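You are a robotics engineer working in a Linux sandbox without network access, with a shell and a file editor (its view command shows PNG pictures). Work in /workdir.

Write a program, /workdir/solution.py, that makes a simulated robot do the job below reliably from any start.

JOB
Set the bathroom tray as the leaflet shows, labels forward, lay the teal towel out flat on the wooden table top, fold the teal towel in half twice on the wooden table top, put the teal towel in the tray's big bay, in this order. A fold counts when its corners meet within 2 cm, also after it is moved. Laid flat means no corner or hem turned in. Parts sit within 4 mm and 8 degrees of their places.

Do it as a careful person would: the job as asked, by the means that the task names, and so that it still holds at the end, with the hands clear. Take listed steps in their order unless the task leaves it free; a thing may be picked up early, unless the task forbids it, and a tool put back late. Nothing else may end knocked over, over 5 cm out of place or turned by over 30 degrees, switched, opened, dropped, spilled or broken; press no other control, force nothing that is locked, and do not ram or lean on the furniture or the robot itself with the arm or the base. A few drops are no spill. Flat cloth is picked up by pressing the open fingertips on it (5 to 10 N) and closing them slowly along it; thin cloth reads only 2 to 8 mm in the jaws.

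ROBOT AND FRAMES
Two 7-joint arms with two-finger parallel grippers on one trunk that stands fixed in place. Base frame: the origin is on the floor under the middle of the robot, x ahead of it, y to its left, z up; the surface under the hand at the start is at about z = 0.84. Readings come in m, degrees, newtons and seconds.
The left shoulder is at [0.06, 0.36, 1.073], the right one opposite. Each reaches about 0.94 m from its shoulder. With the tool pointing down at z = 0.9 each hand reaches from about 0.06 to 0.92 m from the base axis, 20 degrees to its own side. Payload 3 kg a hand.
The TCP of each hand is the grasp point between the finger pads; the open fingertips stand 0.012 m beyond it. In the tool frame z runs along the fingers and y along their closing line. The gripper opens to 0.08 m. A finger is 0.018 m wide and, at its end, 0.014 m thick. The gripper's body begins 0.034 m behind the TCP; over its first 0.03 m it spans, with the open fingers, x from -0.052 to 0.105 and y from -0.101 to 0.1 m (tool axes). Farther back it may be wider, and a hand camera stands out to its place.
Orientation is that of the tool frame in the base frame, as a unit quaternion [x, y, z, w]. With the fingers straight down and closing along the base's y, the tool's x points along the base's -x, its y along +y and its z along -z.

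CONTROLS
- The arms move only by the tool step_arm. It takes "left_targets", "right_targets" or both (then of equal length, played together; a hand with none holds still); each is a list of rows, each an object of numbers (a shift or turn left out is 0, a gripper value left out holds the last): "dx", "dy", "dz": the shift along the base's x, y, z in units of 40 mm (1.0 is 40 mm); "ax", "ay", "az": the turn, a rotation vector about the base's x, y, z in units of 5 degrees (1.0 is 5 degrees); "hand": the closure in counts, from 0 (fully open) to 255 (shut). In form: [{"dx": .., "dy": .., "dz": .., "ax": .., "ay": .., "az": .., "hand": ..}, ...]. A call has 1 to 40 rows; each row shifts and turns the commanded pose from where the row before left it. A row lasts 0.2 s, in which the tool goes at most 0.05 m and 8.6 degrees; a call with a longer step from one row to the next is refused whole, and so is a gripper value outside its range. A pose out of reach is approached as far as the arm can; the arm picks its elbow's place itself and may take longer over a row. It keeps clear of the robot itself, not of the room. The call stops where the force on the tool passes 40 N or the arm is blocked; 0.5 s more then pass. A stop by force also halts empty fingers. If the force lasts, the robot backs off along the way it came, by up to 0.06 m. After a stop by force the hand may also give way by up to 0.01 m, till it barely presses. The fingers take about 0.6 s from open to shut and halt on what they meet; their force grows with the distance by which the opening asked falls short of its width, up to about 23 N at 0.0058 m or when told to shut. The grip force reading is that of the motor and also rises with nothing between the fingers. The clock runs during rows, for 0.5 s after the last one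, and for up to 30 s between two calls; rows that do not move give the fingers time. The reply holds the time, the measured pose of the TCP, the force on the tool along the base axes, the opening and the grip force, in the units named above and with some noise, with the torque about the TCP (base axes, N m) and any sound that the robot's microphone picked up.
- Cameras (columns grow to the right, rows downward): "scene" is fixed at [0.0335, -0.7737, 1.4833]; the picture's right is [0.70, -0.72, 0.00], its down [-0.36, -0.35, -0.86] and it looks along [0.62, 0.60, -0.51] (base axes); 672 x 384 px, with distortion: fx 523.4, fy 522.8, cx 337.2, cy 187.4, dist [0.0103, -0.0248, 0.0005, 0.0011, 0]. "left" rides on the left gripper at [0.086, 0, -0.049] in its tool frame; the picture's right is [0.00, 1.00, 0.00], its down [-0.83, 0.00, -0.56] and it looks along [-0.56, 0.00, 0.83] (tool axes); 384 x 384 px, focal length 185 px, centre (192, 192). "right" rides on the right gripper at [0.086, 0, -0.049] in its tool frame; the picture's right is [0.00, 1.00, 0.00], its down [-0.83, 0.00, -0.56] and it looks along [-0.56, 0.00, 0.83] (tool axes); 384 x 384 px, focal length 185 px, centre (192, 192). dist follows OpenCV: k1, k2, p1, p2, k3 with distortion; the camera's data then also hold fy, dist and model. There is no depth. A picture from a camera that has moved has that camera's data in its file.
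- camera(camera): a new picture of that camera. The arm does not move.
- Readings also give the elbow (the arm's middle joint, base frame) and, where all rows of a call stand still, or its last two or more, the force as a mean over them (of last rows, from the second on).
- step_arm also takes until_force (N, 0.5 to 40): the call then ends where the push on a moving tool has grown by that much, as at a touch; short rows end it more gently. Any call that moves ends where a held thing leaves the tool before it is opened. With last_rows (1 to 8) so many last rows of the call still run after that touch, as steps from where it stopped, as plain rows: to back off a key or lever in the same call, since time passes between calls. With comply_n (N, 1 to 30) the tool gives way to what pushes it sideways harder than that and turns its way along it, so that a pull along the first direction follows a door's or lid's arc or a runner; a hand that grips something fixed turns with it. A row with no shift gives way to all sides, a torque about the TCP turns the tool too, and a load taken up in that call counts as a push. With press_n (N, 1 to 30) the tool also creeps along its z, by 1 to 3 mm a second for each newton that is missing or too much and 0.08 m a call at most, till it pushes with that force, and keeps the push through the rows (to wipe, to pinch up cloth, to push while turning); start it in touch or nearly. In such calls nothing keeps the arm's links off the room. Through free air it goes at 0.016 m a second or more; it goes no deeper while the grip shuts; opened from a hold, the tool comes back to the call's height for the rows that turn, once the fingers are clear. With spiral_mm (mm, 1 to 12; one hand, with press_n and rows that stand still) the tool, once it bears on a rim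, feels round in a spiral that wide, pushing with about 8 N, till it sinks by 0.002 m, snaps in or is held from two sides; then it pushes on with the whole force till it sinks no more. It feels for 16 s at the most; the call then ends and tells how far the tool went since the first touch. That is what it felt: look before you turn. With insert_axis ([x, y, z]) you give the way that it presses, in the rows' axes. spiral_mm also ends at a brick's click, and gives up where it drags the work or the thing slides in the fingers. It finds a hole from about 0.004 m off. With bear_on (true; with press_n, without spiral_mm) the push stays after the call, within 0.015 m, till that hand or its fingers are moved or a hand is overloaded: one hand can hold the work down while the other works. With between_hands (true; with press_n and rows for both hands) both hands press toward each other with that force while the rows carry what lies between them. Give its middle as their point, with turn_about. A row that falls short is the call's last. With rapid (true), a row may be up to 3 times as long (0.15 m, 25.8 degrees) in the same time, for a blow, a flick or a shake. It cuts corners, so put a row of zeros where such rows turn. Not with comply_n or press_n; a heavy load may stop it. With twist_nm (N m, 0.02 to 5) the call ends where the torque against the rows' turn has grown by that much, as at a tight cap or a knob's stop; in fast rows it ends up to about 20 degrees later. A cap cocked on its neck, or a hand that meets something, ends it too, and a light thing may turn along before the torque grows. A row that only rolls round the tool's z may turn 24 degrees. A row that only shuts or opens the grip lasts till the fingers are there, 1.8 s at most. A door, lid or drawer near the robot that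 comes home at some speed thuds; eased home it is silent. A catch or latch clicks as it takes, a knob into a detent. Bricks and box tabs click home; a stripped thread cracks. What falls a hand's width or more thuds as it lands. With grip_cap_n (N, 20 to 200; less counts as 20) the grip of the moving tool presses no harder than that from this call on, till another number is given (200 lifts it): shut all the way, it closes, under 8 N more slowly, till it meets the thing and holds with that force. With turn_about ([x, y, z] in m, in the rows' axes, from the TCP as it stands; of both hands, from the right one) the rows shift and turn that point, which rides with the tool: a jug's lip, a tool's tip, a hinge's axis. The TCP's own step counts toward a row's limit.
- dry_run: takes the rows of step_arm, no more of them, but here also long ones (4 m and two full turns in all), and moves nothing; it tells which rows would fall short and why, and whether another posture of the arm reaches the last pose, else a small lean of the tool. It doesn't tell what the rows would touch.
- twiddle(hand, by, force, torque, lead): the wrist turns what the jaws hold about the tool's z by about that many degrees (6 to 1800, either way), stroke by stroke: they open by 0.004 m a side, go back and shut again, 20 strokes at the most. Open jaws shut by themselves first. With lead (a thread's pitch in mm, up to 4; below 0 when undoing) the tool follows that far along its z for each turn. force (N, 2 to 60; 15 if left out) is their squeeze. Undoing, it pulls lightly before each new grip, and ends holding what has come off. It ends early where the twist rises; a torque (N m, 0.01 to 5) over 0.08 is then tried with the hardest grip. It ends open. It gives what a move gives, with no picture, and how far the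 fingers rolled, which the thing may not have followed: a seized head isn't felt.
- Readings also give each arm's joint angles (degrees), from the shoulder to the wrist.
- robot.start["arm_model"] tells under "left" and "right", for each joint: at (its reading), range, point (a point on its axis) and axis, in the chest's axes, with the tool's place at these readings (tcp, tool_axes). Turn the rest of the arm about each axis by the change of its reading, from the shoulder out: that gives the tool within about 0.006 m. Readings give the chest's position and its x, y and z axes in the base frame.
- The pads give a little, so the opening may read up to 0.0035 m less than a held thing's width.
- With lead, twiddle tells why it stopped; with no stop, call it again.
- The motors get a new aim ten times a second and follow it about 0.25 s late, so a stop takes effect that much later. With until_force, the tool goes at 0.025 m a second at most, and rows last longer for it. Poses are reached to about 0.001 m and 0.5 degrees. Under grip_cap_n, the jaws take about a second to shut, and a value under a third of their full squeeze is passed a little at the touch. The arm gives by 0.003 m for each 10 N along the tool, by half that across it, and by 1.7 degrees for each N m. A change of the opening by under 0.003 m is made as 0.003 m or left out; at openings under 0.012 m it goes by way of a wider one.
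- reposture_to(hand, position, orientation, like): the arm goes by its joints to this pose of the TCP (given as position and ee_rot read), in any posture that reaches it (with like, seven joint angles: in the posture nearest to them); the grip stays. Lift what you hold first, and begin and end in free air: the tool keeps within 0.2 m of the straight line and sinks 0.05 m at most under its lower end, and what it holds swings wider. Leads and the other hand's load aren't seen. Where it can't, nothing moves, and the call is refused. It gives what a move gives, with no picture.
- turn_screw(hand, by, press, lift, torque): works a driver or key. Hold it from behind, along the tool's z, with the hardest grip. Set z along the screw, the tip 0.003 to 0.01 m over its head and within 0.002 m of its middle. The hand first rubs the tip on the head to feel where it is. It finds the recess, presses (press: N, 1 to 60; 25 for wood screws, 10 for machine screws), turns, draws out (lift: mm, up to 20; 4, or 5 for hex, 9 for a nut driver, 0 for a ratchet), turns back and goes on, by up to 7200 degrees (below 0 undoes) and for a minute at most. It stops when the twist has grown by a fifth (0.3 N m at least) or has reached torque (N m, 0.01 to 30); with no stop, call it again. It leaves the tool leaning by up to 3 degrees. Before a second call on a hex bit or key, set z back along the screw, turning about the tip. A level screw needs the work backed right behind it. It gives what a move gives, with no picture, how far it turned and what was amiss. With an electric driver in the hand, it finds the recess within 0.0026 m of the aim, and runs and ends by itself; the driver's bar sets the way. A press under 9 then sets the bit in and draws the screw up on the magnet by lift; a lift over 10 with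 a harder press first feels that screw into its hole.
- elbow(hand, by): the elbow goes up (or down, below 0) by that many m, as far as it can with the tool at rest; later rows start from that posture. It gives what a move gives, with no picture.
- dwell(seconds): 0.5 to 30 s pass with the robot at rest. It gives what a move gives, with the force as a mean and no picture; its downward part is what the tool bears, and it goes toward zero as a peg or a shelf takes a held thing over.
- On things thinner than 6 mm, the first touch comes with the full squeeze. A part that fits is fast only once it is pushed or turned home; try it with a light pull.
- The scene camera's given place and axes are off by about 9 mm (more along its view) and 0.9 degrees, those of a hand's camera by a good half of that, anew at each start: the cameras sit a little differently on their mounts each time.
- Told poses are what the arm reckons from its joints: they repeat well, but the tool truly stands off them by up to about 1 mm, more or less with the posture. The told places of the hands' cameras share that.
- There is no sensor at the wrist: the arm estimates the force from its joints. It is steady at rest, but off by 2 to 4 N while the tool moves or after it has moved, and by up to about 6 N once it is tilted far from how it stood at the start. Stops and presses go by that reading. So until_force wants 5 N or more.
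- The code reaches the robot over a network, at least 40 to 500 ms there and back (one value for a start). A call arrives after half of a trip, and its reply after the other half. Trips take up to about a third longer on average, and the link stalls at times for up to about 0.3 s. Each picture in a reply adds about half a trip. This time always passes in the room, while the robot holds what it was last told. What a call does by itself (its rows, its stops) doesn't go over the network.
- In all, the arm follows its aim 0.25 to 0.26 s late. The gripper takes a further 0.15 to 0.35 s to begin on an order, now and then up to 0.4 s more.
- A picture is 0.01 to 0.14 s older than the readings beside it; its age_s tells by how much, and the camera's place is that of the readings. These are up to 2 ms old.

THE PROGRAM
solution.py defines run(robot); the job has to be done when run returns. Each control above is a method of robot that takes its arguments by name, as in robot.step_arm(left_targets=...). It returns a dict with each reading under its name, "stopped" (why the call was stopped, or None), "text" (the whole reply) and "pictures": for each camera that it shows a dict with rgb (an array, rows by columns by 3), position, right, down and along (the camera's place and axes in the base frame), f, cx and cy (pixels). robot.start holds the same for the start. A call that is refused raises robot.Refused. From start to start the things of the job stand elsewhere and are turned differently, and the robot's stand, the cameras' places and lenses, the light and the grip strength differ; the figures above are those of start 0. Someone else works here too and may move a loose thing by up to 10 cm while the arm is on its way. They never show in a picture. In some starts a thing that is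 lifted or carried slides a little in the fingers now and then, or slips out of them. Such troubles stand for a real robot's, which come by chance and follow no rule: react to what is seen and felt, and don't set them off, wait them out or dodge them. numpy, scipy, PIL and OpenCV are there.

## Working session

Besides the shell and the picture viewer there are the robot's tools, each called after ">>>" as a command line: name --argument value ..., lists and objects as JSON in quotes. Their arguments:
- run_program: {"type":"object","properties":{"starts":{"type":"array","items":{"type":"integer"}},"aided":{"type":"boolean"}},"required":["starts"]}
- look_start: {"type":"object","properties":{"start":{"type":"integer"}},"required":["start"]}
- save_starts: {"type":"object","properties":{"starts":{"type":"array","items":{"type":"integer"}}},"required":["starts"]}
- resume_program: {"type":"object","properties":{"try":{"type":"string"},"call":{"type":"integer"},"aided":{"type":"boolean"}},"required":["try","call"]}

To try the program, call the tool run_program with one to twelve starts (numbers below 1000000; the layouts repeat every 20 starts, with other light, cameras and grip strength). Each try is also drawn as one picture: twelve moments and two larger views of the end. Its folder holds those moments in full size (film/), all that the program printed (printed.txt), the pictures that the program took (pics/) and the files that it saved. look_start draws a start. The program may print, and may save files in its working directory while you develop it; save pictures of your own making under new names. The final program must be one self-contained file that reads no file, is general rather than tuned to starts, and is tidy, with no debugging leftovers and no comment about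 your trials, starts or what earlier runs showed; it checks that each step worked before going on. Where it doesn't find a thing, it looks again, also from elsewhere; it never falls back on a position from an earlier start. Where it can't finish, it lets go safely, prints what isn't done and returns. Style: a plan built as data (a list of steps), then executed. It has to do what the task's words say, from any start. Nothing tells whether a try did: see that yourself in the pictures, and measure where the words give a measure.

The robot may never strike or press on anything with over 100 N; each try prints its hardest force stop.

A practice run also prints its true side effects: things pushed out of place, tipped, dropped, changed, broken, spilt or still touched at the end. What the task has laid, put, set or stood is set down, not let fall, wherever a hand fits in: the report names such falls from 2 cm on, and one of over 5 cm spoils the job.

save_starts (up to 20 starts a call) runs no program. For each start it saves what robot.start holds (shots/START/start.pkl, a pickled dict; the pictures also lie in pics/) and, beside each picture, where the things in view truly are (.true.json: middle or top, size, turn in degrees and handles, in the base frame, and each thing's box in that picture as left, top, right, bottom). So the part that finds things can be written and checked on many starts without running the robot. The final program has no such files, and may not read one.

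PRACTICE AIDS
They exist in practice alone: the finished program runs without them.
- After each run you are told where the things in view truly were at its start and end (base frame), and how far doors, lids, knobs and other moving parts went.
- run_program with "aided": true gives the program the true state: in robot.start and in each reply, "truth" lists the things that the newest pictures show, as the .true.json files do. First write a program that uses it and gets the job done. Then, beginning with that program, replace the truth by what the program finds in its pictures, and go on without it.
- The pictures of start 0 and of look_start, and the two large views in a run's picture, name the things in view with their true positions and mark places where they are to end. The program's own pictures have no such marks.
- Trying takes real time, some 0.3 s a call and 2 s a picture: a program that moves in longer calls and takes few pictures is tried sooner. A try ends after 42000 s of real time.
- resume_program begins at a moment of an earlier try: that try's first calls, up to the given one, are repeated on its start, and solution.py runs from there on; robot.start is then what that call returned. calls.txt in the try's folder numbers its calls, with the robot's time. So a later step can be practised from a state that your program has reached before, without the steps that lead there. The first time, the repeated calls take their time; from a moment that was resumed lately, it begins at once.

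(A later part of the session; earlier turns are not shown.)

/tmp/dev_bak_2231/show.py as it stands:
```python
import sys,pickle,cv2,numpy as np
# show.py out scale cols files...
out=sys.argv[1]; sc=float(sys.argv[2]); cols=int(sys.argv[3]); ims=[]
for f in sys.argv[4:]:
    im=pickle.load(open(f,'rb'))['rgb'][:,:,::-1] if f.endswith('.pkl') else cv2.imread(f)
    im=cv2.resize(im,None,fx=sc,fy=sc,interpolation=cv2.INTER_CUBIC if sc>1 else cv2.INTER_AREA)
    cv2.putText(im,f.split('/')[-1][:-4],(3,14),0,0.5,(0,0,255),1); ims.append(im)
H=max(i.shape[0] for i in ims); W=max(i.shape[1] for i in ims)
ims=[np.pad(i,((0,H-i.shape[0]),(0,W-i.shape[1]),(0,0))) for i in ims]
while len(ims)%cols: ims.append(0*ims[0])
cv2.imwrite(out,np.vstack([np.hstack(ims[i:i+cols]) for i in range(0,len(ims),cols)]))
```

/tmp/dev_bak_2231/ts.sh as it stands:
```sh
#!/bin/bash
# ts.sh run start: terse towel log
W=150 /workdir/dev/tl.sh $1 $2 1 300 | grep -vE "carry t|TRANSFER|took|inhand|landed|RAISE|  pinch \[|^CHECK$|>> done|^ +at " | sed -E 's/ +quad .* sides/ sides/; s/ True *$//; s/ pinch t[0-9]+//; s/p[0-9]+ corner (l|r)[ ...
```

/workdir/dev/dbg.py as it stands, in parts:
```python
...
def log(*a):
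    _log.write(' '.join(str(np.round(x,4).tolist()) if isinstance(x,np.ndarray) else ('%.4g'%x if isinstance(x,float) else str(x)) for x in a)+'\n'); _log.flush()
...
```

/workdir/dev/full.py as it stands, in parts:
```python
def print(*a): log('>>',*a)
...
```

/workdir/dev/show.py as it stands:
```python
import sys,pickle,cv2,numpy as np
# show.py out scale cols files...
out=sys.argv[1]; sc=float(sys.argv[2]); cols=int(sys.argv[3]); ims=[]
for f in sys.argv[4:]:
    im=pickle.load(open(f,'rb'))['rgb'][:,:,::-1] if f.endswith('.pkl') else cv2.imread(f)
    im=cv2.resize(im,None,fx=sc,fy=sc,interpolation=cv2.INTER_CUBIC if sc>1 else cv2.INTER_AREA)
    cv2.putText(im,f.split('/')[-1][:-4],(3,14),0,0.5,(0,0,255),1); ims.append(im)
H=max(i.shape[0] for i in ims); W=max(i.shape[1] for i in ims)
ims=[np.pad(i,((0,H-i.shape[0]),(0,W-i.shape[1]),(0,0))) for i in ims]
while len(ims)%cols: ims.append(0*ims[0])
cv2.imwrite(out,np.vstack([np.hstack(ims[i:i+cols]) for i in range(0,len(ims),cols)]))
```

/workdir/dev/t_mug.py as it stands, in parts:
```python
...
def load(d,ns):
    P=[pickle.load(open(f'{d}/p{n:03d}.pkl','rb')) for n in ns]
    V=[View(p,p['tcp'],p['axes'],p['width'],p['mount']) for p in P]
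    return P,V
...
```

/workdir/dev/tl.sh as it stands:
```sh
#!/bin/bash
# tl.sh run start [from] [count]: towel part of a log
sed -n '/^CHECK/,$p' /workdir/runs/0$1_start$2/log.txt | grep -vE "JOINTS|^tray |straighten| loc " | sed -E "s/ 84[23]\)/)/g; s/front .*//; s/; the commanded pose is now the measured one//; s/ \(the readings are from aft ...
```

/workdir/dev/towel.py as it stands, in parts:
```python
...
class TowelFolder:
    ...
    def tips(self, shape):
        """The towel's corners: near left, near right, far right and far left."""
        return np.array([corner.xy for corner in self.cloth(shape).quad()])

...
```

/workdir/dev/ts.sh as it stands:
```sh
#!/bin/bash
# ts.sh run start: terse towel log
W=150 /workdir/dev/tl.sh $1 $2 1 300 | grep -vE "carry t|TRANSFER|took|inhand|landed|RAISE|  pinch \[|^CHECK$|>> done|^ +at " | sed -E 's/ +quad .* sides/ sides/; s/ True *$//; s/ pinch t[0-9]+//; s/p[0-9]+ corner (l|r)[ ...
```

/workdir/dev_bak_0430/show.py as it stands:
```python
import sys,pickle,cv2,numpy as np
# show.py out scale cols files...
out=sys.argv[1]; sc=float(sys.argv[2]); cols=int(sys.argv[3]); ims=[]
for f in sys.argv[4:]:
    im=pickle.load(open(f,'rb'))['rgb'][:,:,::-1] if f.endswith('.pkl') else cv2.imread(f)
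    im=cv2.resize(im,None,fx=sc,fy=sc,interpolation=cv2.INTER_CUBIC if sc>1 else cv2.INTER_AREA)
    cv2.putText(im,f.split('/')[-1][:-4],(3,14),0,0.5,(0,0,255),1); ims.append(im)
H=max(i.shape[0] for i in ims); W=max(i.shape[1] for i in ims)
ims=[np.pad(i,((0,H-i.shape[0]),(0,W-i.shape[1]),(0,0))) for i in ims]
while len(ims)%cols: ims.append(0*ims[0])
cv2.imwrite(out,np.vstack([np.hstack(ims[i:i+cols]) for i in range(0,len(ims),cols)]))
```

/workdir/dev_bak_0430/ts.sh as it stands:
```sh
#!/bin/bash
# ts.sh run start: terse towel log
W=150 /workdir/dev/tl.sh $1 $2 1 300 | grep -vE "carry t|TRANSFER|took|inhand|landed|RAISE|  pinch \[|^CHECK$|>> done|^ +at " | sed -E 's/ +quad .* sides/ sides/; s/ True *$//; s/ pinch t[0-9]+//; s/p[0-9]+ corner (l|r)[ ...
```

```bash
cd /workdir; cat > dev/st1.py <<'E'
import re,glob,sys,numpy as np
for f in sorted(sum([glob.glob('/workdir/runs/0%s*/log.txt'%a) for a in sys.argv[1:]],[])):
    st=None; last=None; L=list(open(f)); Q=None; tips=[]; pin=None; ws=[]
    for i,l in enumerate(L):
        if l.strip().isupper() and l[0]!=' ' and len(l.split())==1: st=l.strip(); tips=[]; ws=[]
        elif ' tip ' in l: tips.append(l.split('tip')[1].strip())
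        elif l.startswith('  held'): ws.append('/'.join('%.1f'%(1e3*float(x)) for x in l.split()[1:3] if x[0]=='0'))
        elif l.startswith('  pinch'): pin=[[int(x) for x in m.split(',')] for m in re.findall(r'\[([-\d, ]+)\]',l)]
        elif ' look t' in l:
            C=[[int(x) for x in m.split()] for m in re.findall(r'\(([-\d ]+)\)',l)]
            if len(C)!=4: continue
            C=np.array([c+[843]*(3-len(c)) for c in C],float)
            Qn=np.array([[int(x) for x in m.split()] for m in re.findall(r'\(([-\d ]+)\)',L[i+1])[:4]],float)
            if st=='FOLD_ONCE' and last is not None:
                o=np.argsort(last[:,0]); NL,NR=sorted(o[:2],key=lambda k:-last[k,1]); FL,FR=sorted(o[2:],key=lambda k:-last[k,1])
                d=lambda X,a,b: np.linalg.norm((X[a]-X[b])[:2])
                print(f.split('/')[-2][1:].replace('_start',':'),'flat n %d f %d l %d r %d'%(d(last,NL,NR),d(last,FL,FR),d(last,NL,FL),d(last,NR,FR)),'seen n %d f %d'%(d(Q,0,1),d(Q,2,3)),'z',*(last[[NL,NR,FR,FL],2]-840).astype(int),'| strip n %d f %d'%(d(C,NL,NR),d(C,FL,FR)),'lead',int(C[FL,1]-C[NL,1]),int(C[FR,1]-C[NR,1]),'dx',int(C[NL,0]-C[FL,0]),int(C[NR,0]-C[FR,0]),'z',*(C[[NL,NR],2]-840).astype(int),'mv',*(C[[FL,FR],:2]-last[[FL,FR],:2]).astype(int),'lean',*[p[4:] for p in pin],ws[0])
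            last=C; Q=Qn; st=None
E
python3 dev/st1.py 54 48 37
```

```text
37:621 flat n 411 f 409 l 295 r 296 seen n 412 f 412 z 3 3 3 3 | strip n 407 f 412 lead 9 4 dx 1 1 z 13 15 mv [-3  2] [ 2 -1] lean [0, 0] [0, 0] 4.3/4.3
37:628 flat n 413 f 409 l 291 r 291 seen n 414 f 410 z 3 17 3 3 | strip n 409 f 411 lead 10 8 dx 3 -1 z 10 7 mv [-2  1] [ 7 -1] lean [0, 0] [0, 0] 7.0/4.8
37:636 flat n 413 f 406 l 292 r 295 seen n 410 f 410 z 3 3 9 3 | strip n 407 f 411 lead 13 9 dx 1 5 z 16 17 mv [-4  3] [-2 -2] lean [0, 0] [0, 0] 5.8/5.8
48:700 flat n 409 f 412 l 296 r 291 seen n 408 f 416 z 3 5 12 10 | strip n 403 f 414 lead 14 3 dx 2 1 z 15 11 mv [-4  1] [ 6 -1] lean [0, 0] [0, 0] 6.0/4.6
48:703 flat n 412 f 410 l 292 r 297 seen n 411 f 407 z 3 3 3 5 | strip n 408 f 414 lead 11 5 dx 0 0 z 13 17 mv [-4  2] [-1 -2] lean [0, 0] [0, 0] 6.7/4.4
48:707 flat n 417 f 406 l 288 r 294 seen n 414 f 408 z 3 3 3 4 | strip n 408 f 414 lead 14 8 dx 7 0 z 11 13 mv [-21   7] [ 3 -1] lean [0, 0] [0, 0] 4.7/6.2
48:708 flat n 412 f 412 l 294 r 297 seen n 411 f 416 z 3 3 3 6 | strip n 410 f 417 lead 8 1 dx 1 2 z 15 16 mv [-3  3] [ 2 -2] lean [0, 0] [0, 0] 6.1/6.5
48:710 flat n 411 f 414 l 293 r 295 seen n 411 f 415 z 3 3 7 12 | strip n 396 f 414 lead 14 -4 dx 6 5 z 13 13 mv [-3  0] [2 0] lean [0, 0] [0, 0] 7.2/6.9
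48:714 flat n 413 f 406 l 296 r 290 seen n 413 f 413 z 3 3 3 6 | strip n 410 f 410 lead 6 6 dx 2 4 z 15 14 mv [-3  2] [ 2 -2] lean [0, 0] [0, 0] 6.4/7.2
48:716 flat n 416 f 406 l 278 r 283 seen n 416 f 408 z 3 3 3 3 | strip n 408 f 404 lead 7 11 dx 0 -1 z 17 14 mv [ 3 -1] [7 1] lean [0, 0] [0, 0] 7.2/7.0
54:801 flat n 412 f 414 l 293 r 296 seen n 407 f 414 z 3 5 8 11 | strip n 403 f 416 lead 17 4 dx 6 0 z 13 17 mv [-3  1] [ 3 -1] lean [0, 0] [0, 0] 4.6/4.6
54:802 flat n 411 f 410 l 295 r 297 seen n 410 f 414 z 3 3 3 3 | strip n 408 f 413 lead 8 3 dx 4 7 z 15 16 mv [-3  2] [-1 -1] lean [0, 0] [0, 0] 4.9/4.7
54:804 flat n 411 f 412 l 291 r 296 seen n 409 f 416 z 3 3 3 8 | strip n 407 f 416 lead 11 2 dx 0 4 z 16 14 mv [-1  2] [ 0 -2] lean [0, 0] [0, 0] 4.6/4.4
54:806 flat n 413 f 400 l 271 r 290 seen n 412 f 395 z 3 3 10 3 | strip n 410 f 400 lead -3 7 dx -8 3 z 16 16 mv [ 5 -2] [ 3 -2] lean [0, 0] [0, 0] 4.6/6.9
54:809 flat n 412 f 411 l 295 r 297 seen n 409 f 415 z 3 3 3 4 | strip n 409 f 416 lead 9 2 dx 5 8 z 13 16 mv [-3  3] [-2 -2] lean [0, 0] [0, 0] 7.2/4.6
54:811 flat n 411 f 411 l 293 r 296 seen n 408 f 409 z 3 3 3 4 | strip n 407 f 415 lead 15 7 dx 2 -3 z 14 19 mv [-5  2] [ 1 -2] lean [0, 0] [0, 0] 6.3/5.9
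54:813 flat n 412 f 397 l 291 r 290 seen n 411 f 399 z 3 3 6 3 | strip n 408 f 404 lead 0 4 dx -1 8 z 11 12 mv [1 3] [ 1 -4] lean [0, 0] [0, 0] 4.8/4.8
54:815 flat n 414 f 403 l 283 r 296 seen n 411 f 399 z 3 3 3 3 | strip n 407 f 405 lead 7 9 dx -1 4 z 18 16 mv [2 0] [-2 -2] lean [0, 0] [0, 0] 7.0/4.4
54:817 flat n 414 f 412 l 293 r 295 seen n 411 f 411 z 3 3 8 9 | strip n 403 f 414 lead 11 0 dx 2 -1 z 14 25 mv [-4  2] [4 0] lean [0, 0] [0, 0] 5.5/5.3
54:818 flat n 415 f 406 l 285 r 298 seen n 414 f 405 z 3 3 3 3 | strip n 409 f 409 lead 9 9 dx 1 4 z 15 17 mv [1 0] [-2 -3] lean [0, 0] [0, 0] 6.3/4.6
54:819 flat n 414 f 413 l 296 r 292 seen n 410 f 411 z 3 4 9 10 | strip n 407 f 416 lead 10 1 dx 8 7 z 12 9 mv [-4  1] [ 4 -2] lean [0, 0] [0, 0] 5.7/3.7
```

```bash
cd /workdir; cat dev/tv.py; for s in 54:806 54:813 54:815 54:818 48:716 48:707 54:802 54:801; do r=${s%:*}; n=${s#*:}; echo $s $(grep -B2 -m1 '^FOLD_ONCE' runs/0${r}_start$n/log.txt | grep ' look t' | awk '{print $1,$NF}'); done
```

```text
"""tv.py half cols run:start:n,n[@x,y] ... -> v/a.png: top-down crops round the towel with the true corners"""
import sys,pickle,cv2,numpy as np
half=float(sys.argv[1]); N=440; ims=[]
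for a in sys.argv[3:]:
    r,s,ns=a.split(':')
    for n in ns.split(','):
        import glob
        p=pickle.load(open(glob.glob('/workdir/runs/0%s_*start%s*/p%03d.pkl'%(r,s,int(n)))[0],'rb')); t=p['truth']['teal towel']; C=np.array(t['own_corners']); c=np.array(t['centre'][:2])
        from scipy.spatial.transform import Rotation as R
        A=np.array([p['right'],p['down'],p['along']]).T; o=np.array(p['position'])+A@p['mount'][:3]; A=A@R.from_rotvec(p['mount'][3:]).as_matrix()
        g=np.linspace(half,-half,N); P=np.stack([*np.meshgrid(c[0]+g,c[1]+g,indexing='ij'),np.full((N,N),.855)],-1); L=(P-o)@A; uv=np.float32(191.5+p['f']*L[...,:2]/L[...,2:])
        im=cv2.remap(p['rgb'][:,:,::-1].copy(),uv[...,0],uv[...,1],cv2.INTER_CUBIC); im=np.uint8(np.clip(im*1.25,0,255))
        for k,q in zip(('0','1','A','B'),C):
            q=o+(q-o)*(.855-o[2])/(q[2]-o[2]); u=tuple(int(x) for x in ((half-(q[:2]-c))/2/half*N)[::-1]); cv2.circle(im,u,2,(0,0,255),-1); cv2.putText(im,k,(u[0]+3,u[1]-3),0,.4,(0,0,255),1)
        cv2.putText(im,'%s p%s'%(s,n),(3,12),0,.45,(0,255,255),1); ims.append(im)
c=int(sys.argv[2]); ims+=[0*ims[0]]*(-len(ims)%c); cv2.imwrite('/workdir/v/a.png',np.vstack([np.hstack(ims[i:i+c]) for i in range(0,len(ims),c)]))
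54:806
54:813
54:815
54:818
48:716 p57 0.98
48:707
54:802
54:801
```

```bash
cd /workdir; A=""; for s in 54:806 54:813 54:815 54:818 48:716 48:707 54:802 54:801; do r=${s%:*}; n=${s#*:}; x=$(awk '/^FOLD_ONCE/{exit} / look t/{l=$1" "$NF} END{print l}' runs/0${r}_start$n/log.txt); echo $s $x; x=${x%% *}; A="$A $s:${x#p}"; done; python3 dev/tv.py 0.24 4 $A
```

```text
54:806 p43 0.96
54:813 p52 0.97
54:815 p49 0.98
54:818 p59 0.99
48:716 p57 0.98
48:707 p58 0.98
54:802 p57 1
54:801 p60 1
```

View /workdir/v/a.png

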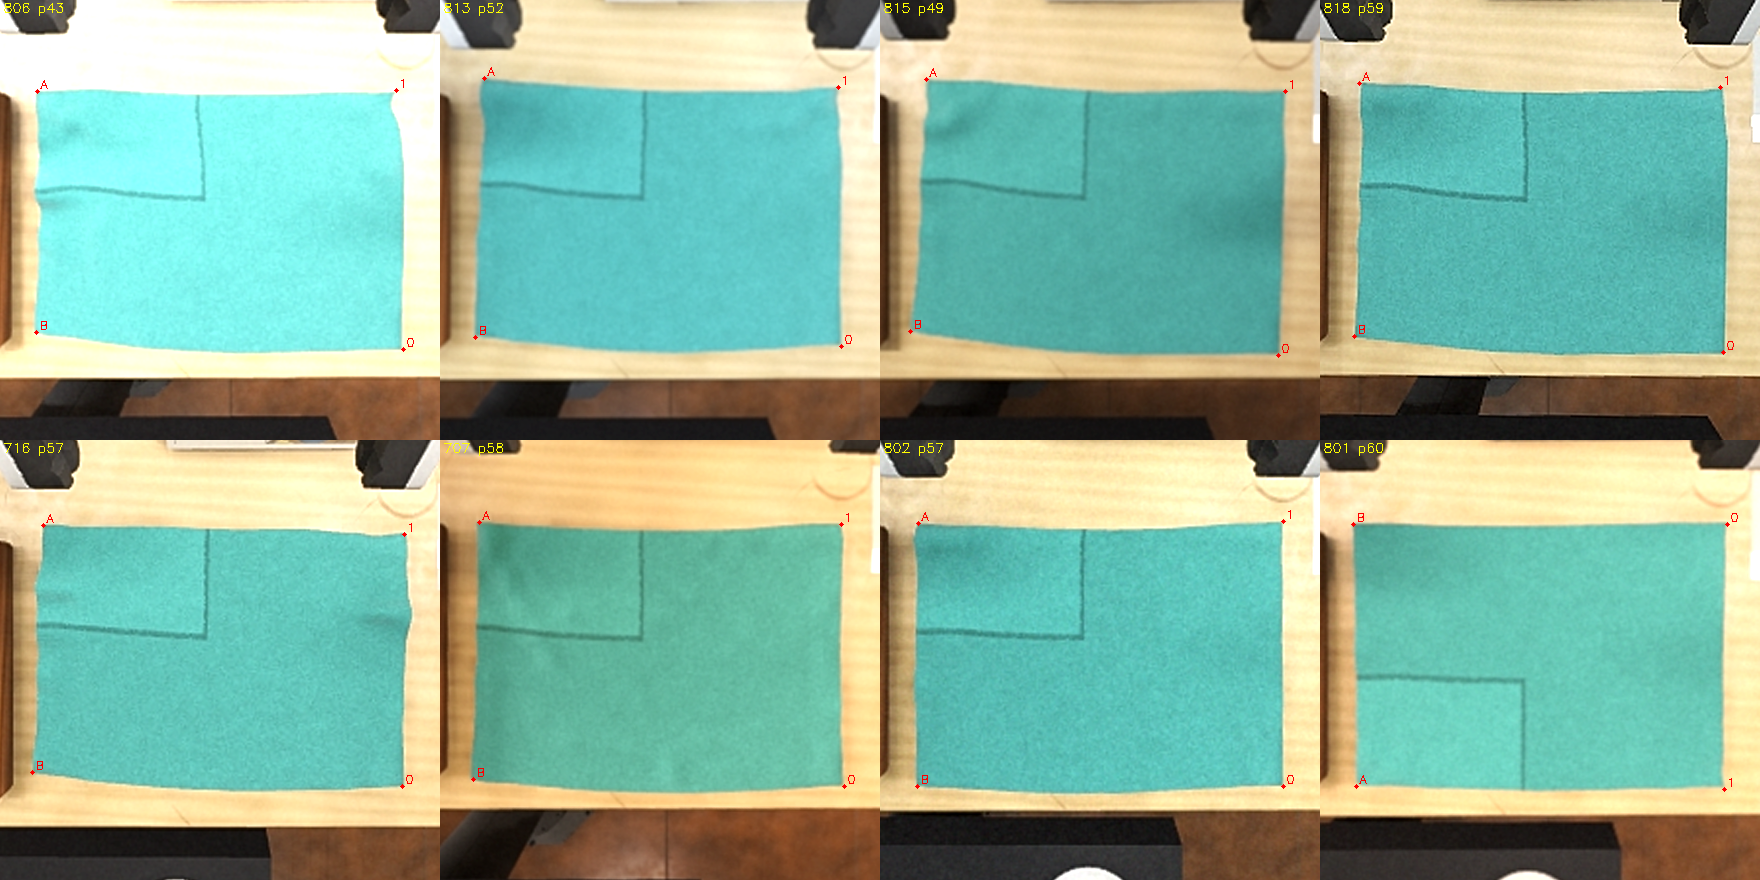

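```bash
cd /workdir; for s in 54:806 54:813 54:815 54:818 48:716 48:707 48:714 37:636 54:802 54:801 54:804 54:809 54:811 54:817 54:819 48:700 48:703 48:708 48:710; do r=${s%:*}; n=${s#*:}; echo $s $(awk '/^FOLD_ONCE/{exit} /^TAKE /{o=$2} /^  pinch/{o=o" "$0} /stretch/{o=o" "$0} /^  held/{h=$2" "$3} END{print o,h}' runs/0${r}_start$n/log.txt | sed 's/pinch//g; s/, /,/g'); done
```

```text
54:806 short [370,-317,855,-7,0,0] [509,-476,857,147,-15,10] [572,-139,855,4,0,0] stretch True 0.3652 0.004 0.005
54:813 short [370,-317,855,-6,0,0] [510,-478,857,147,-15,10] [538,-129,855,19,0,0] stretch True 0.3425 0.0048 0.004
54:815 short [369,-318,855,-8,0,0] [509,-478,857,147,-15,10] [554,-137,855,12,0,0] stretch True 0.3572 0.0037 0.0041
54:818 short [367,-215,855,-6,0,0] [508,-377,857,147,-15,10] [562,-36,855,6,0,0] stretch True 0.3742 0.0046 0.0046
48:716 long [590,-250,858,-98,3,-4] [582,-604,855,94,0,0] 0 0.0048
48:707 short [408,-422,858,-76,6,-22] [559,-577,857,147,-15,10] [593,-249,855,0,0,0] stretch True 0.3685 0.0047 0.0043
48:714 short [320,-265,855,-5,-1,0] [460,-428,857,147,-15,10] [495,-88,855,14,0,0] stretch True 0.3551 0.0042 0.0049
37:636 [309,-423,857,-75,3,-11] [458,-578,857,147,-15,10] [474,-231,855,20,0,0] stretch True 0.328 [572,-240,855,-108,0,0] [573,-585,855,90,0,0] stretch True 0.3658 0.0042 0.0042
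54:802 short [322,-365,856,-5,-6,1] [458,-527,857,147,-15,10] [507,-186,855,10,0,0] stretch True 0.3573 0.0045 0.0045
54:801 long [334,-194,855,-97,0,0] [317,-554,855,90,0,0] stretch True 0.3728 0.0049 0.0042
54:804 short [369,-364,855,-6,0,0] [508,-525,857,147,-15,10] [557,-186,855,7,0,0] stretch True 0.3705 0.0048 0.0044
54:809 short [420,-316,855,-5,0,0] [559,-477,857,146,-15,10] [610,-135,855,5,0,0] stretch True 0.374 0.0046 0.0046
54:811 short [368,-365,855,-7,0,0] [506,-526,857,148,-15,10] [555,-188,855,5,0,0] stretch True 0.3705 0.0046 0.0046
54:817 long [508,-123,855,-90,0,0] [543,-482,855,99,0,0] stretch True 0.3711 0.0046 0.0041
54:819 long [688,-103,855,-94,0,0] [662,-460,855,90,0,0] stretch False 0.3769 0.0039 0.0037
48:700 long [432,-89,855,-96,0,0] [414,-448,855,91,0,0] stretch False 0.3759 0.0043 0.0038
48:703 short [368,-365,855,-6,0,0] [507,-527,857,148,-15,10] [561,-193,855,4,0,0] stretch True 0.3702 0.0048 0.0048
48:708 short [319,-314,856,-4,-5,0] [459,-478,857,148,-15,10] [507,-140,855,12,0,0] stretch True 0.3673 0.0048 0.0047
48:710 long [384,-39,855,-96,0,0] [369,-400,855,90,0,0] stretch True 0.373 0.0049 0.0046
```

```bash
cd /workdir; python3 dev/st.py 48 37; bash dev/ts.sh 54 806 | tail -22 | cut -c1-200
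```

```text
37:621 FOLD 0.0086 0.0076 -2 |   9   1 | u   4   3 -10 v   2   9  11 z 18 max 16
37:621 STOW 0.0142 0.0125 -7 |  | u -13 -15 -39 v   9  12  15 z 38 max 41
37:628 FOLD 0.0077 0.0069 -3 |  10   3 | u   9   6  -6 v  -1  13  11 z 22 max 19
37:628 STOW 0.0167 0.0134 -6 |  | u   7   2  -3 v  -4   6   3 z 19 max 12
37:636 FOLD 0.0122 0.0118 -1 |  13   1 | u   8   1 -30 v   5  10  18 z 14 max 40
48:700 FOLD 0.0072 0.0062 -3 |  14   2 | u   4   7  -2 v   1   1   1 z 18 max  9
48:700 STOW 0.0139 0.0125 -8 |  | u  14  15   2 v  -4  -3  -1 z 17 max 15
48:703 FOLD 0.0118 0.0081 -2 |  11   0 | u   6   8  -4 v   1  -4  -1 z 17 max 12
48:703 STOW 0.0152 0.0129 -4 |  | u  11  14   2 v  -9 -16  -7 z 17 max 21
48:707 FOLD 0.0084 0.0071 -2 |  14   7 | u   9   5  -2 v   1   0  -6 z 18 max 13
48:707 STOW 0.0195 0.0139 -5 |  | u  13   9   1 v  -3  -2  -7 z 17 max 13
48:708 FOLD 0.0143 0.0138 -0 |   8   1 | u   1   1 -10 v   3   2   2 z 18 max 11
48:708 STOW 0.0182 0.0134 -4 |  | u  10  10  -4 v  -1  -1   1 z 18 max 14
48:710 FOLD 0.0075 0.0068 -2 |  14   6 | u  -3  -1 -12 v   6   7   5 z 19 max 13
48:710 STOW 0.0159 0.014 -6 |  | u  11   6  -1 v   6   9   6 z 18 max 12
48:714 FOLD 0.0117 0.0085 -2 |   6   2 | u   7  11  -5 v   4   1   3 z 22 max 16
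48:714 STOW 0.014 0.0126 -2 |  | u  14  15 -15 v  -1  -1   2 z 19 max 30
48:716 FOLD 0.0118 0.0108 -5 |   7   0 | u  10  10  -4 v  -1   0   1 z 23 max 14
48:716 STOW 0.0173 0.0139 -1 |  | u  15  15   0 v  -4  -2   1 z 20 max 15
CHECK t291/1456 (-1 1 0) 0 (1 0 0) 0 (-1 -1 0) 1 (1 1 0) (1 -1 0) 0 (0 0 0) 0 (0 1 1)| p38 look t293 (591 -248) (517 -322) (339 -302) (519 -499) 0.35| sides (201 201 116 266) bow 56 area 391|TAKE shor
DRAG_OPENTAKE_CORNER| p42 tip (2 -1) true(2 0)| held 0.0066
HANG_AND_LAY stretch True 0.3652| p43 look t354 (356 -529) (646 -518 850) (647 -118) (376 -116) 0.96| sides (412 287 395 272) bow 14 area 1168
FOLD_ONCE p44 tip (1 -2) true(0 0)| p45 tip (-1 -1) true(1 2)| held 0.0046 0.0069| p46 look t372 (652 -527 856) (649 -520 849) (652 -120) (644 -117 856) 0.5| sides (419 144 411 140) bow 5 area 585
FOLD_TWICE p47 tip (11 -2) true(7 4)| p47 hem (599 -113) shift 3| held 0.0102| p48 look t388 (653 -526 857) (649 -520 847) (657 -458 867) (650 -458 880) 0.25| sides (190 140 200 144) bow 10 area 280
STOW p49 tip (0 0) true(0 -2)| p49 hem (597 -523) shift -4| held 0.0158| p50 look t413 (616 73 849) (602 80 850) (610 82 880) (627 70 849) 0.26| sides (156 215 159 205) bow 12 area 324|>> the job is d
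```

```bash
cd /workdir; for d in runs/054_* runs/048_*; do echo ${d#runs/} $(awk '/^STOW/{f=1} f&&/ hem /{printf "%s hem %s ",$1,$NF} f&&/ tip /{printf "%s%s ",$3,$4} f&&/^  held/{printf "%s ",$2} f&&/ look t/{print $1; exit}' $d/log.txt); done; grep -A9 -m1 '^STOW' runs/054_start818/log.txt | cut -c1-200; grep -A10 -m1 '^STOW' runs/054_start818/log.txt | tail -1;  python3 - <<'E'
import pickle
p=pickle.load(open('/workdir/runs/054_start806/p048.pkl','rb'))
for k,t in p['truth'].items():
    if 'film' in k or 'sleeve' in k or 'leaf' in k: print(k,{a:b for a,b in t.items() if a in('centre','size','top_z','yaw','top')})
E
```

```text
054_start801 (00) p66 hem -10 0.0129 0.011 0.0106 0.011 p67
054_start802 (00) p63 hem -6 0.0162 0.0148 0.0139 0.014 p64
054_start804 (00) p50 hem -5 0.0151 0.0141 0.0133 0.0133 p51
054_start806 (00) p49 hem -4 0.0158 0.0129 0.0125 0.0125 p50
054_start809 (00) p76 hem -4 0.0157 0.0148 0.0139 0.0142 p77
054_start811 (00) p49 hem -5 0.0182 0.014 0.0133 0.0136 p50
054_start812
054_start813 (8-3) p58 hem 2 0.016 0.0152 0.0144 0.0144 p59
054_start815 (00) p55 hem -3 0.0144 0.0126 0.0118 0.0118 p56
054_start817 (00) p70 hem -9 0.0134 0.013 0.0122 0.0125 p71
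054_start818 (00) p65 hem -2 0.0158 0.0139 0.0132 0.0135 p66
054_start819 (00) p56 hem -6 0.0136 0.0131 0.0122 0.0122 p57
048_start700 (00) p60 hem -8 0.0139 0.0132 0.0125 0.0125 p61
048_start703 (00) p60 hem -4 0.0152 0.0137 0.0129 0.0129 p61
048_start705
048_start707 (00) p64 hem -5 0.0195 0.0149 0.0139 0.0139 p65
048_start708 (00) p98 hem -4 0.0182 0.0142 0.0134 0.0134 p99
048_start710 (00) p66 hem -6 0.0159 0.0146 0.0139 0.014 p67
048_start714 (00) p50 hem -2 0.014 0.0127 0.0125 0.0126 p51
048_start716 (00) p63 hem -1 0.0173 0.0144 0.0139 0.0139 p64
STOW
  p65 tip (0 0) true(0 -6)
  p65 hem (580 -447) shift -2
  pinch [581, -418, 864, -1, 0, 12]
  held 0.0158 pinch t529
  held 0.0139 carry t530
  held 0.0132 carry t536
  held 0.0135 carry t541
 p66 look t546 (616 175 852) (600 173 849) (603 178 866) (620 169 856) 0.27
    quad (397 181) (399 30) (607 24) (622 172) sides (151 208 149 225) bow 7 area 325 True front 0.322 side 0.010
   RAISE ['_run_code:88', '<module>:74', 'run:2183', 'run:2061', 'execute:2045']
bathroom tray leaflet {'centre': [0.845, -0.475, 0.973], 'size': [0.42, 0.193, 0.265], 'yaw': -90.0}
film sleeve {'centre': [0.65, -0.65, 0.84], 'top_z': 0.84}
```

```bash
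cd /workdir; python3 dev/show.py v/a.png 1.2 4 runs/054_start801/p066.pkl runs/054_start817/p070.pkl runs/054_start819/p056.pkl runs/054_start802/p063.pkl runs/054_start806/p049.pkl runs/054_start815/p055.pkl runs/054_start811/p049.pkl runs/054_start801/p067.pkl
```

```text
(no output)
```

View /workdir/v/a.png

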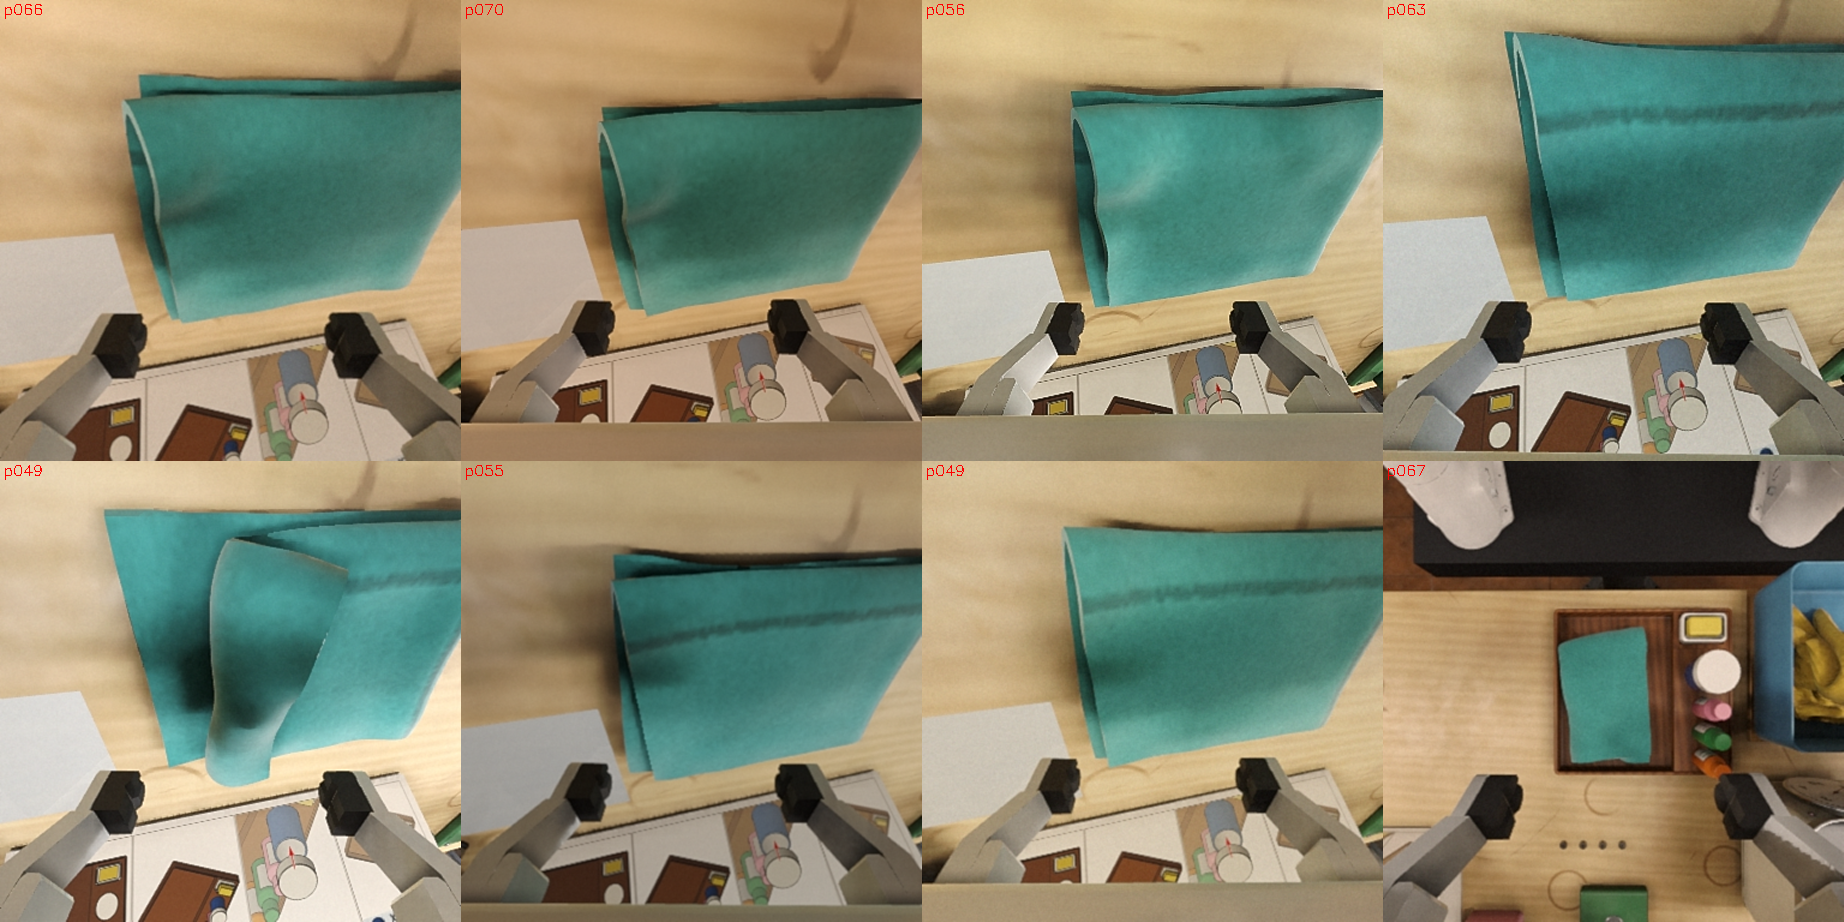

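```bash
cd /workdir; for s in 54:801 54:817 54:819 48:700 48:710 48:716; do r=${s%:*}; n=${s#*:}; echo "== $s"; awk '/^CHECK/{f=1;next} /^FOLD_ONCE/{exit} f' runs/0${r}_start$n/log.txt | grep -vE 'straighten|JOINTS|pinch \[|RAISE|done:' | sed 's/ true([^)]*)//; s/quad.*sides/sides/; s/front.*//; s/  */ /g; s/ carry t[0-9]*//; s/ pinch t[0-9]*/P/; s/0\.00//g; s/held//' | tr '\n' '|' | cut -c1-1100; echo; done; grep -A9 -m1 '^STOW' runs/054_start801/log.txt | tail -2
```

```text
== 54:801
 p52 look t467 (541 -298 843) (467 -372 843) (289 -352 843) (469 -549 843) 0.35| sides (196 200 114 264) bow 57 area 380 True |TAKE short (324 -368) (459 -525)| p53 tip (-4 1)| p54 tip (-1 -3)|  76 46P|DRAG_OPEN|  49 42|  49 42|  49 42|TAKE_CORNER| p56 tip (1 0)|  49P|HANG_AND_LAY|  46 46| stretch True 0.3656|  34 46| p57 look t526 (302 -580 843) (600 -581 843) (577 -172 850) (324 -166 843) 0.96| sides (411 292 406 254) bow 12 area 1150 True |TAKE long (337 -196) (321 -553)| p58 tip (-3 3)| p59 tip (-4 -1)|  49 46P|HANG_AND_LAY|  49 46| stretch True 0.3728|  49 42| p60 look t560 (603 -587 848) (307 -585 845) (310 -173 843) (603 -173 851) 1| sides (407 293 414 291) bow 6 area 1206 True |

== 54:817
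 p44 look t385 (641 -198 843) (567 -272 843) (389 -252 843) (569 -449 843) 0.35| sides (197 200 117 271) bow 58 area 377 True |TAKE short (421 -267) (557 -424)| p45 tip (-2 -1)| p46 tip (1 -3)| NOTE ['stopped in row 4 (left hand): the  thing left the tool; the commanded pose is now the measured one'] w 0.0101 0.0108|  6 48P|DRAG_OPEN|  5 48|  5 48|  5 48|TAKE_CORNER| p48 tip (1 -1)|  6P|HANG_AND_LAY|  48 43| stretch True 0.3604|  48 43| p49 look t464 (401 -476 843) (699 -475 843) (683 -71 858) (448 -78 843) 0.96| sides (416 292 413 238) bow 23 area 1146 True |TAKE long (442 -90) (417 -447)| p50 tip (0 0)| p51 tip (-2 -2)|  48 41P|HANG_AND_LAY|  46 38| stretch True 0.3634|  46 38| p52 look t497 (701 -480 853) (408 -470 844) (492 -77 843) (720 -78 856) 0.97| sides (413 291 404 259) bow 22 area 1159 True |TAKE long (476 -88) (424 -443)| p53 tip (0 0)| p54 tip (-3 -2)|  74 26P|HANG_AND_LAY|  48 26| stretch False 0.3799|  48 26| p55 look t530 (419 -469 843) (652 -486 867) (664 -79 854) (495 -95 847) 0.86| sides (415 253 417 210) bow 37 area 1021 True |TAKE long (485 -87) (434 -442)| p56 t

== 54:819
 p39 look t316 (641 -198 843) (567 -272 843) (389 -252 843) (569 -449 843) 0.35| sides (200 200 115 268) bow 59 area 381 True |TAKE short (420 -266) (558 -424)| p40 tip (-1 -1)| p41 tip (1 -4)|  62 39P|DRAG_OPEN|  53 39|  53 39|  51 39|TAKE_CORNER| p43 tip (1 -1)|  44P|HANG_AND_LAY|  48 41| stretch True 0.3637|  48 41| p44 look t377 (402 -476 843) (699 -468 846) (694 -66 844) (422 -63 843) 0.97| sides (411 294 409 271) bow 14 area 1165 True |TAKE long (431 -90) (418 -447)| p45 tip (0 -2)| p46 tip (-3 -3)|  44 46P|HANG_AND_LAY|  41 37| stretch False 0.379|  41 32| p47 look t412 (676 -488 843) (380 -465 844) (408 -55 843) (704 -76 853) 1| sides (408 294 412 296) bow 6 area 1210 True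 |TAKE long (690 -99) (663 -457)| p48 tip (-2 -4)| p49 tip (-1 -2)| NOTE ['stopped in row 4 (left hand): the  thing left the tool; the commanded pose is now the measured one'] w 0.0122 0.011|  41 44P|HANG_AND_LAY|  39 37| stretch False 0.3769|  39 37| p50 look t448 (681 -482 849) (389 -484 844) (386 -70 843) (682 -69 850) 1| sides (410 290 410 295) bow 7 area 1207 True |

== 48:700
 p46 look t361 (641 -198 843) (567 -272 843) (389 -252 843) (569 -449 843) 0.35| sides (198 201 113 265) bow 58 area 383 True |TAKE short (420 -266) (557 -425)| p47 tip (-1 -1)| p48 tip (2 -3)|  62 38P|DRAG_OPEN|  5 38|  5 38|  48 38|TAKE_CORNER| p50 tip (2 0)|  43P|HANG_AND_LAY|  48 41| stretch True 0.3595|  48 41| p51 look t423 (399 -474 843) (696 -467 843) (685 -63 845) (421 -61 843) 0.97| sides (411 294 414 266) bow 30 area 1155 True |TAKE long (430 -88) (413 -446)| p52 tip (2 -1)| p53 tip (1 -2)|  46 41P|HANG_AND_LAY|  43 38| stretch False 0.3759|  43 38| p54 look t452 (700 -488 852) (409 -482 845) (412 -73 843) (708 -76 850) 0.99| sides (407 292 416 294) bow 7 area 1211 True |

== 48:710
 p49 look t367 (591 -148 843) (517 -222 843) (339 -202 843) (519 -399 843) 0.35| sides (197 203 113 265) bow 58 area 387 True |TAKE short (371 -216) (507 -375)| p50 tip (-2 -1)| p51 tip (2 -3)|  81 43P|DRAG_OPEN|  62 43|  62 43|  61 43|TAKE_CORNER| p53 tip (1 0)|  68P|HANG_AND_LAY|  35 6| stretch True 0.3606|  35 48| p54 look t428 (355 -426 843) (644 -413 851) (644 -13 843) (372 -12 843) 0.97| sides (414 289 402 273) bow 22 area 1160 True |TAKE long (384 -38) (369 -399)| p55 tip (0 -1)| p56 tip (0 -1)|  51 48P|HANG_AND_LAY|  49 46| stretch True 0.373|  49 46| p57 look t457 (654 -433 847) (359 -432 843) (356 -21 843) (649 -19 852) 1| sides (411 292 415 292) bow 8 area 1218 True |

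== 48:716
 p46 look t305 (541 -348 843) (467 -422 843) (289 -402 843) (469 -599 843) 0.35| sides (199 203 115 266) bow 58 area 388 True |TAKE short (309 -428) (457 -576)| p47 tip (0 1)| p48 tip (1 -1)|  5 46P|DRAG_OPEN|  48 46|  48 46|  48 46|TAKE_CORNER| p50 tip (1 -1)|  5P|HANG_AND_LAY|  48 46| stretch True 0.3676|  48 46| p52 look t362 (302 -625 843) (596 -630 843) (606 -224 843) (338 -226 843) 1| sides (418 295 407 271) bow 21 area 1198 True |TAKE long (588 -251) (583 -606)| p53 tip (2 1)| p54 tip (-1 2)|  0 48P|>> setback: lay the towel flat: the left hand does not hold the towel as it should| at [590, -250, 856, -98, 3, -4] [582, -604, 856, 94, 0, 0] 0 48|LET_GO| p57 look t386 (320 -629 843) (603 -631 843) (614 -225 843) (336 -213 843) 0.98| sides (416 281 408 278) bow 13 area 1178 True |

 p67 look t627 (410 -119 849) (566 21 849) (578 22 853) (564 23 861) 0.26
    quad (347 14) (376 -135) (583 -109) (582 22) sides (152 209 131 235) bow 9 area 312 True front 0.275 side -0.141
```

```bash
cd /workdir; python3 dev/tv.py 0.24 4 54:817:49,52,55 54:801:57 54:819:44 48:700:51 48:710:54 48:716:52
```

```text
(no output)
```

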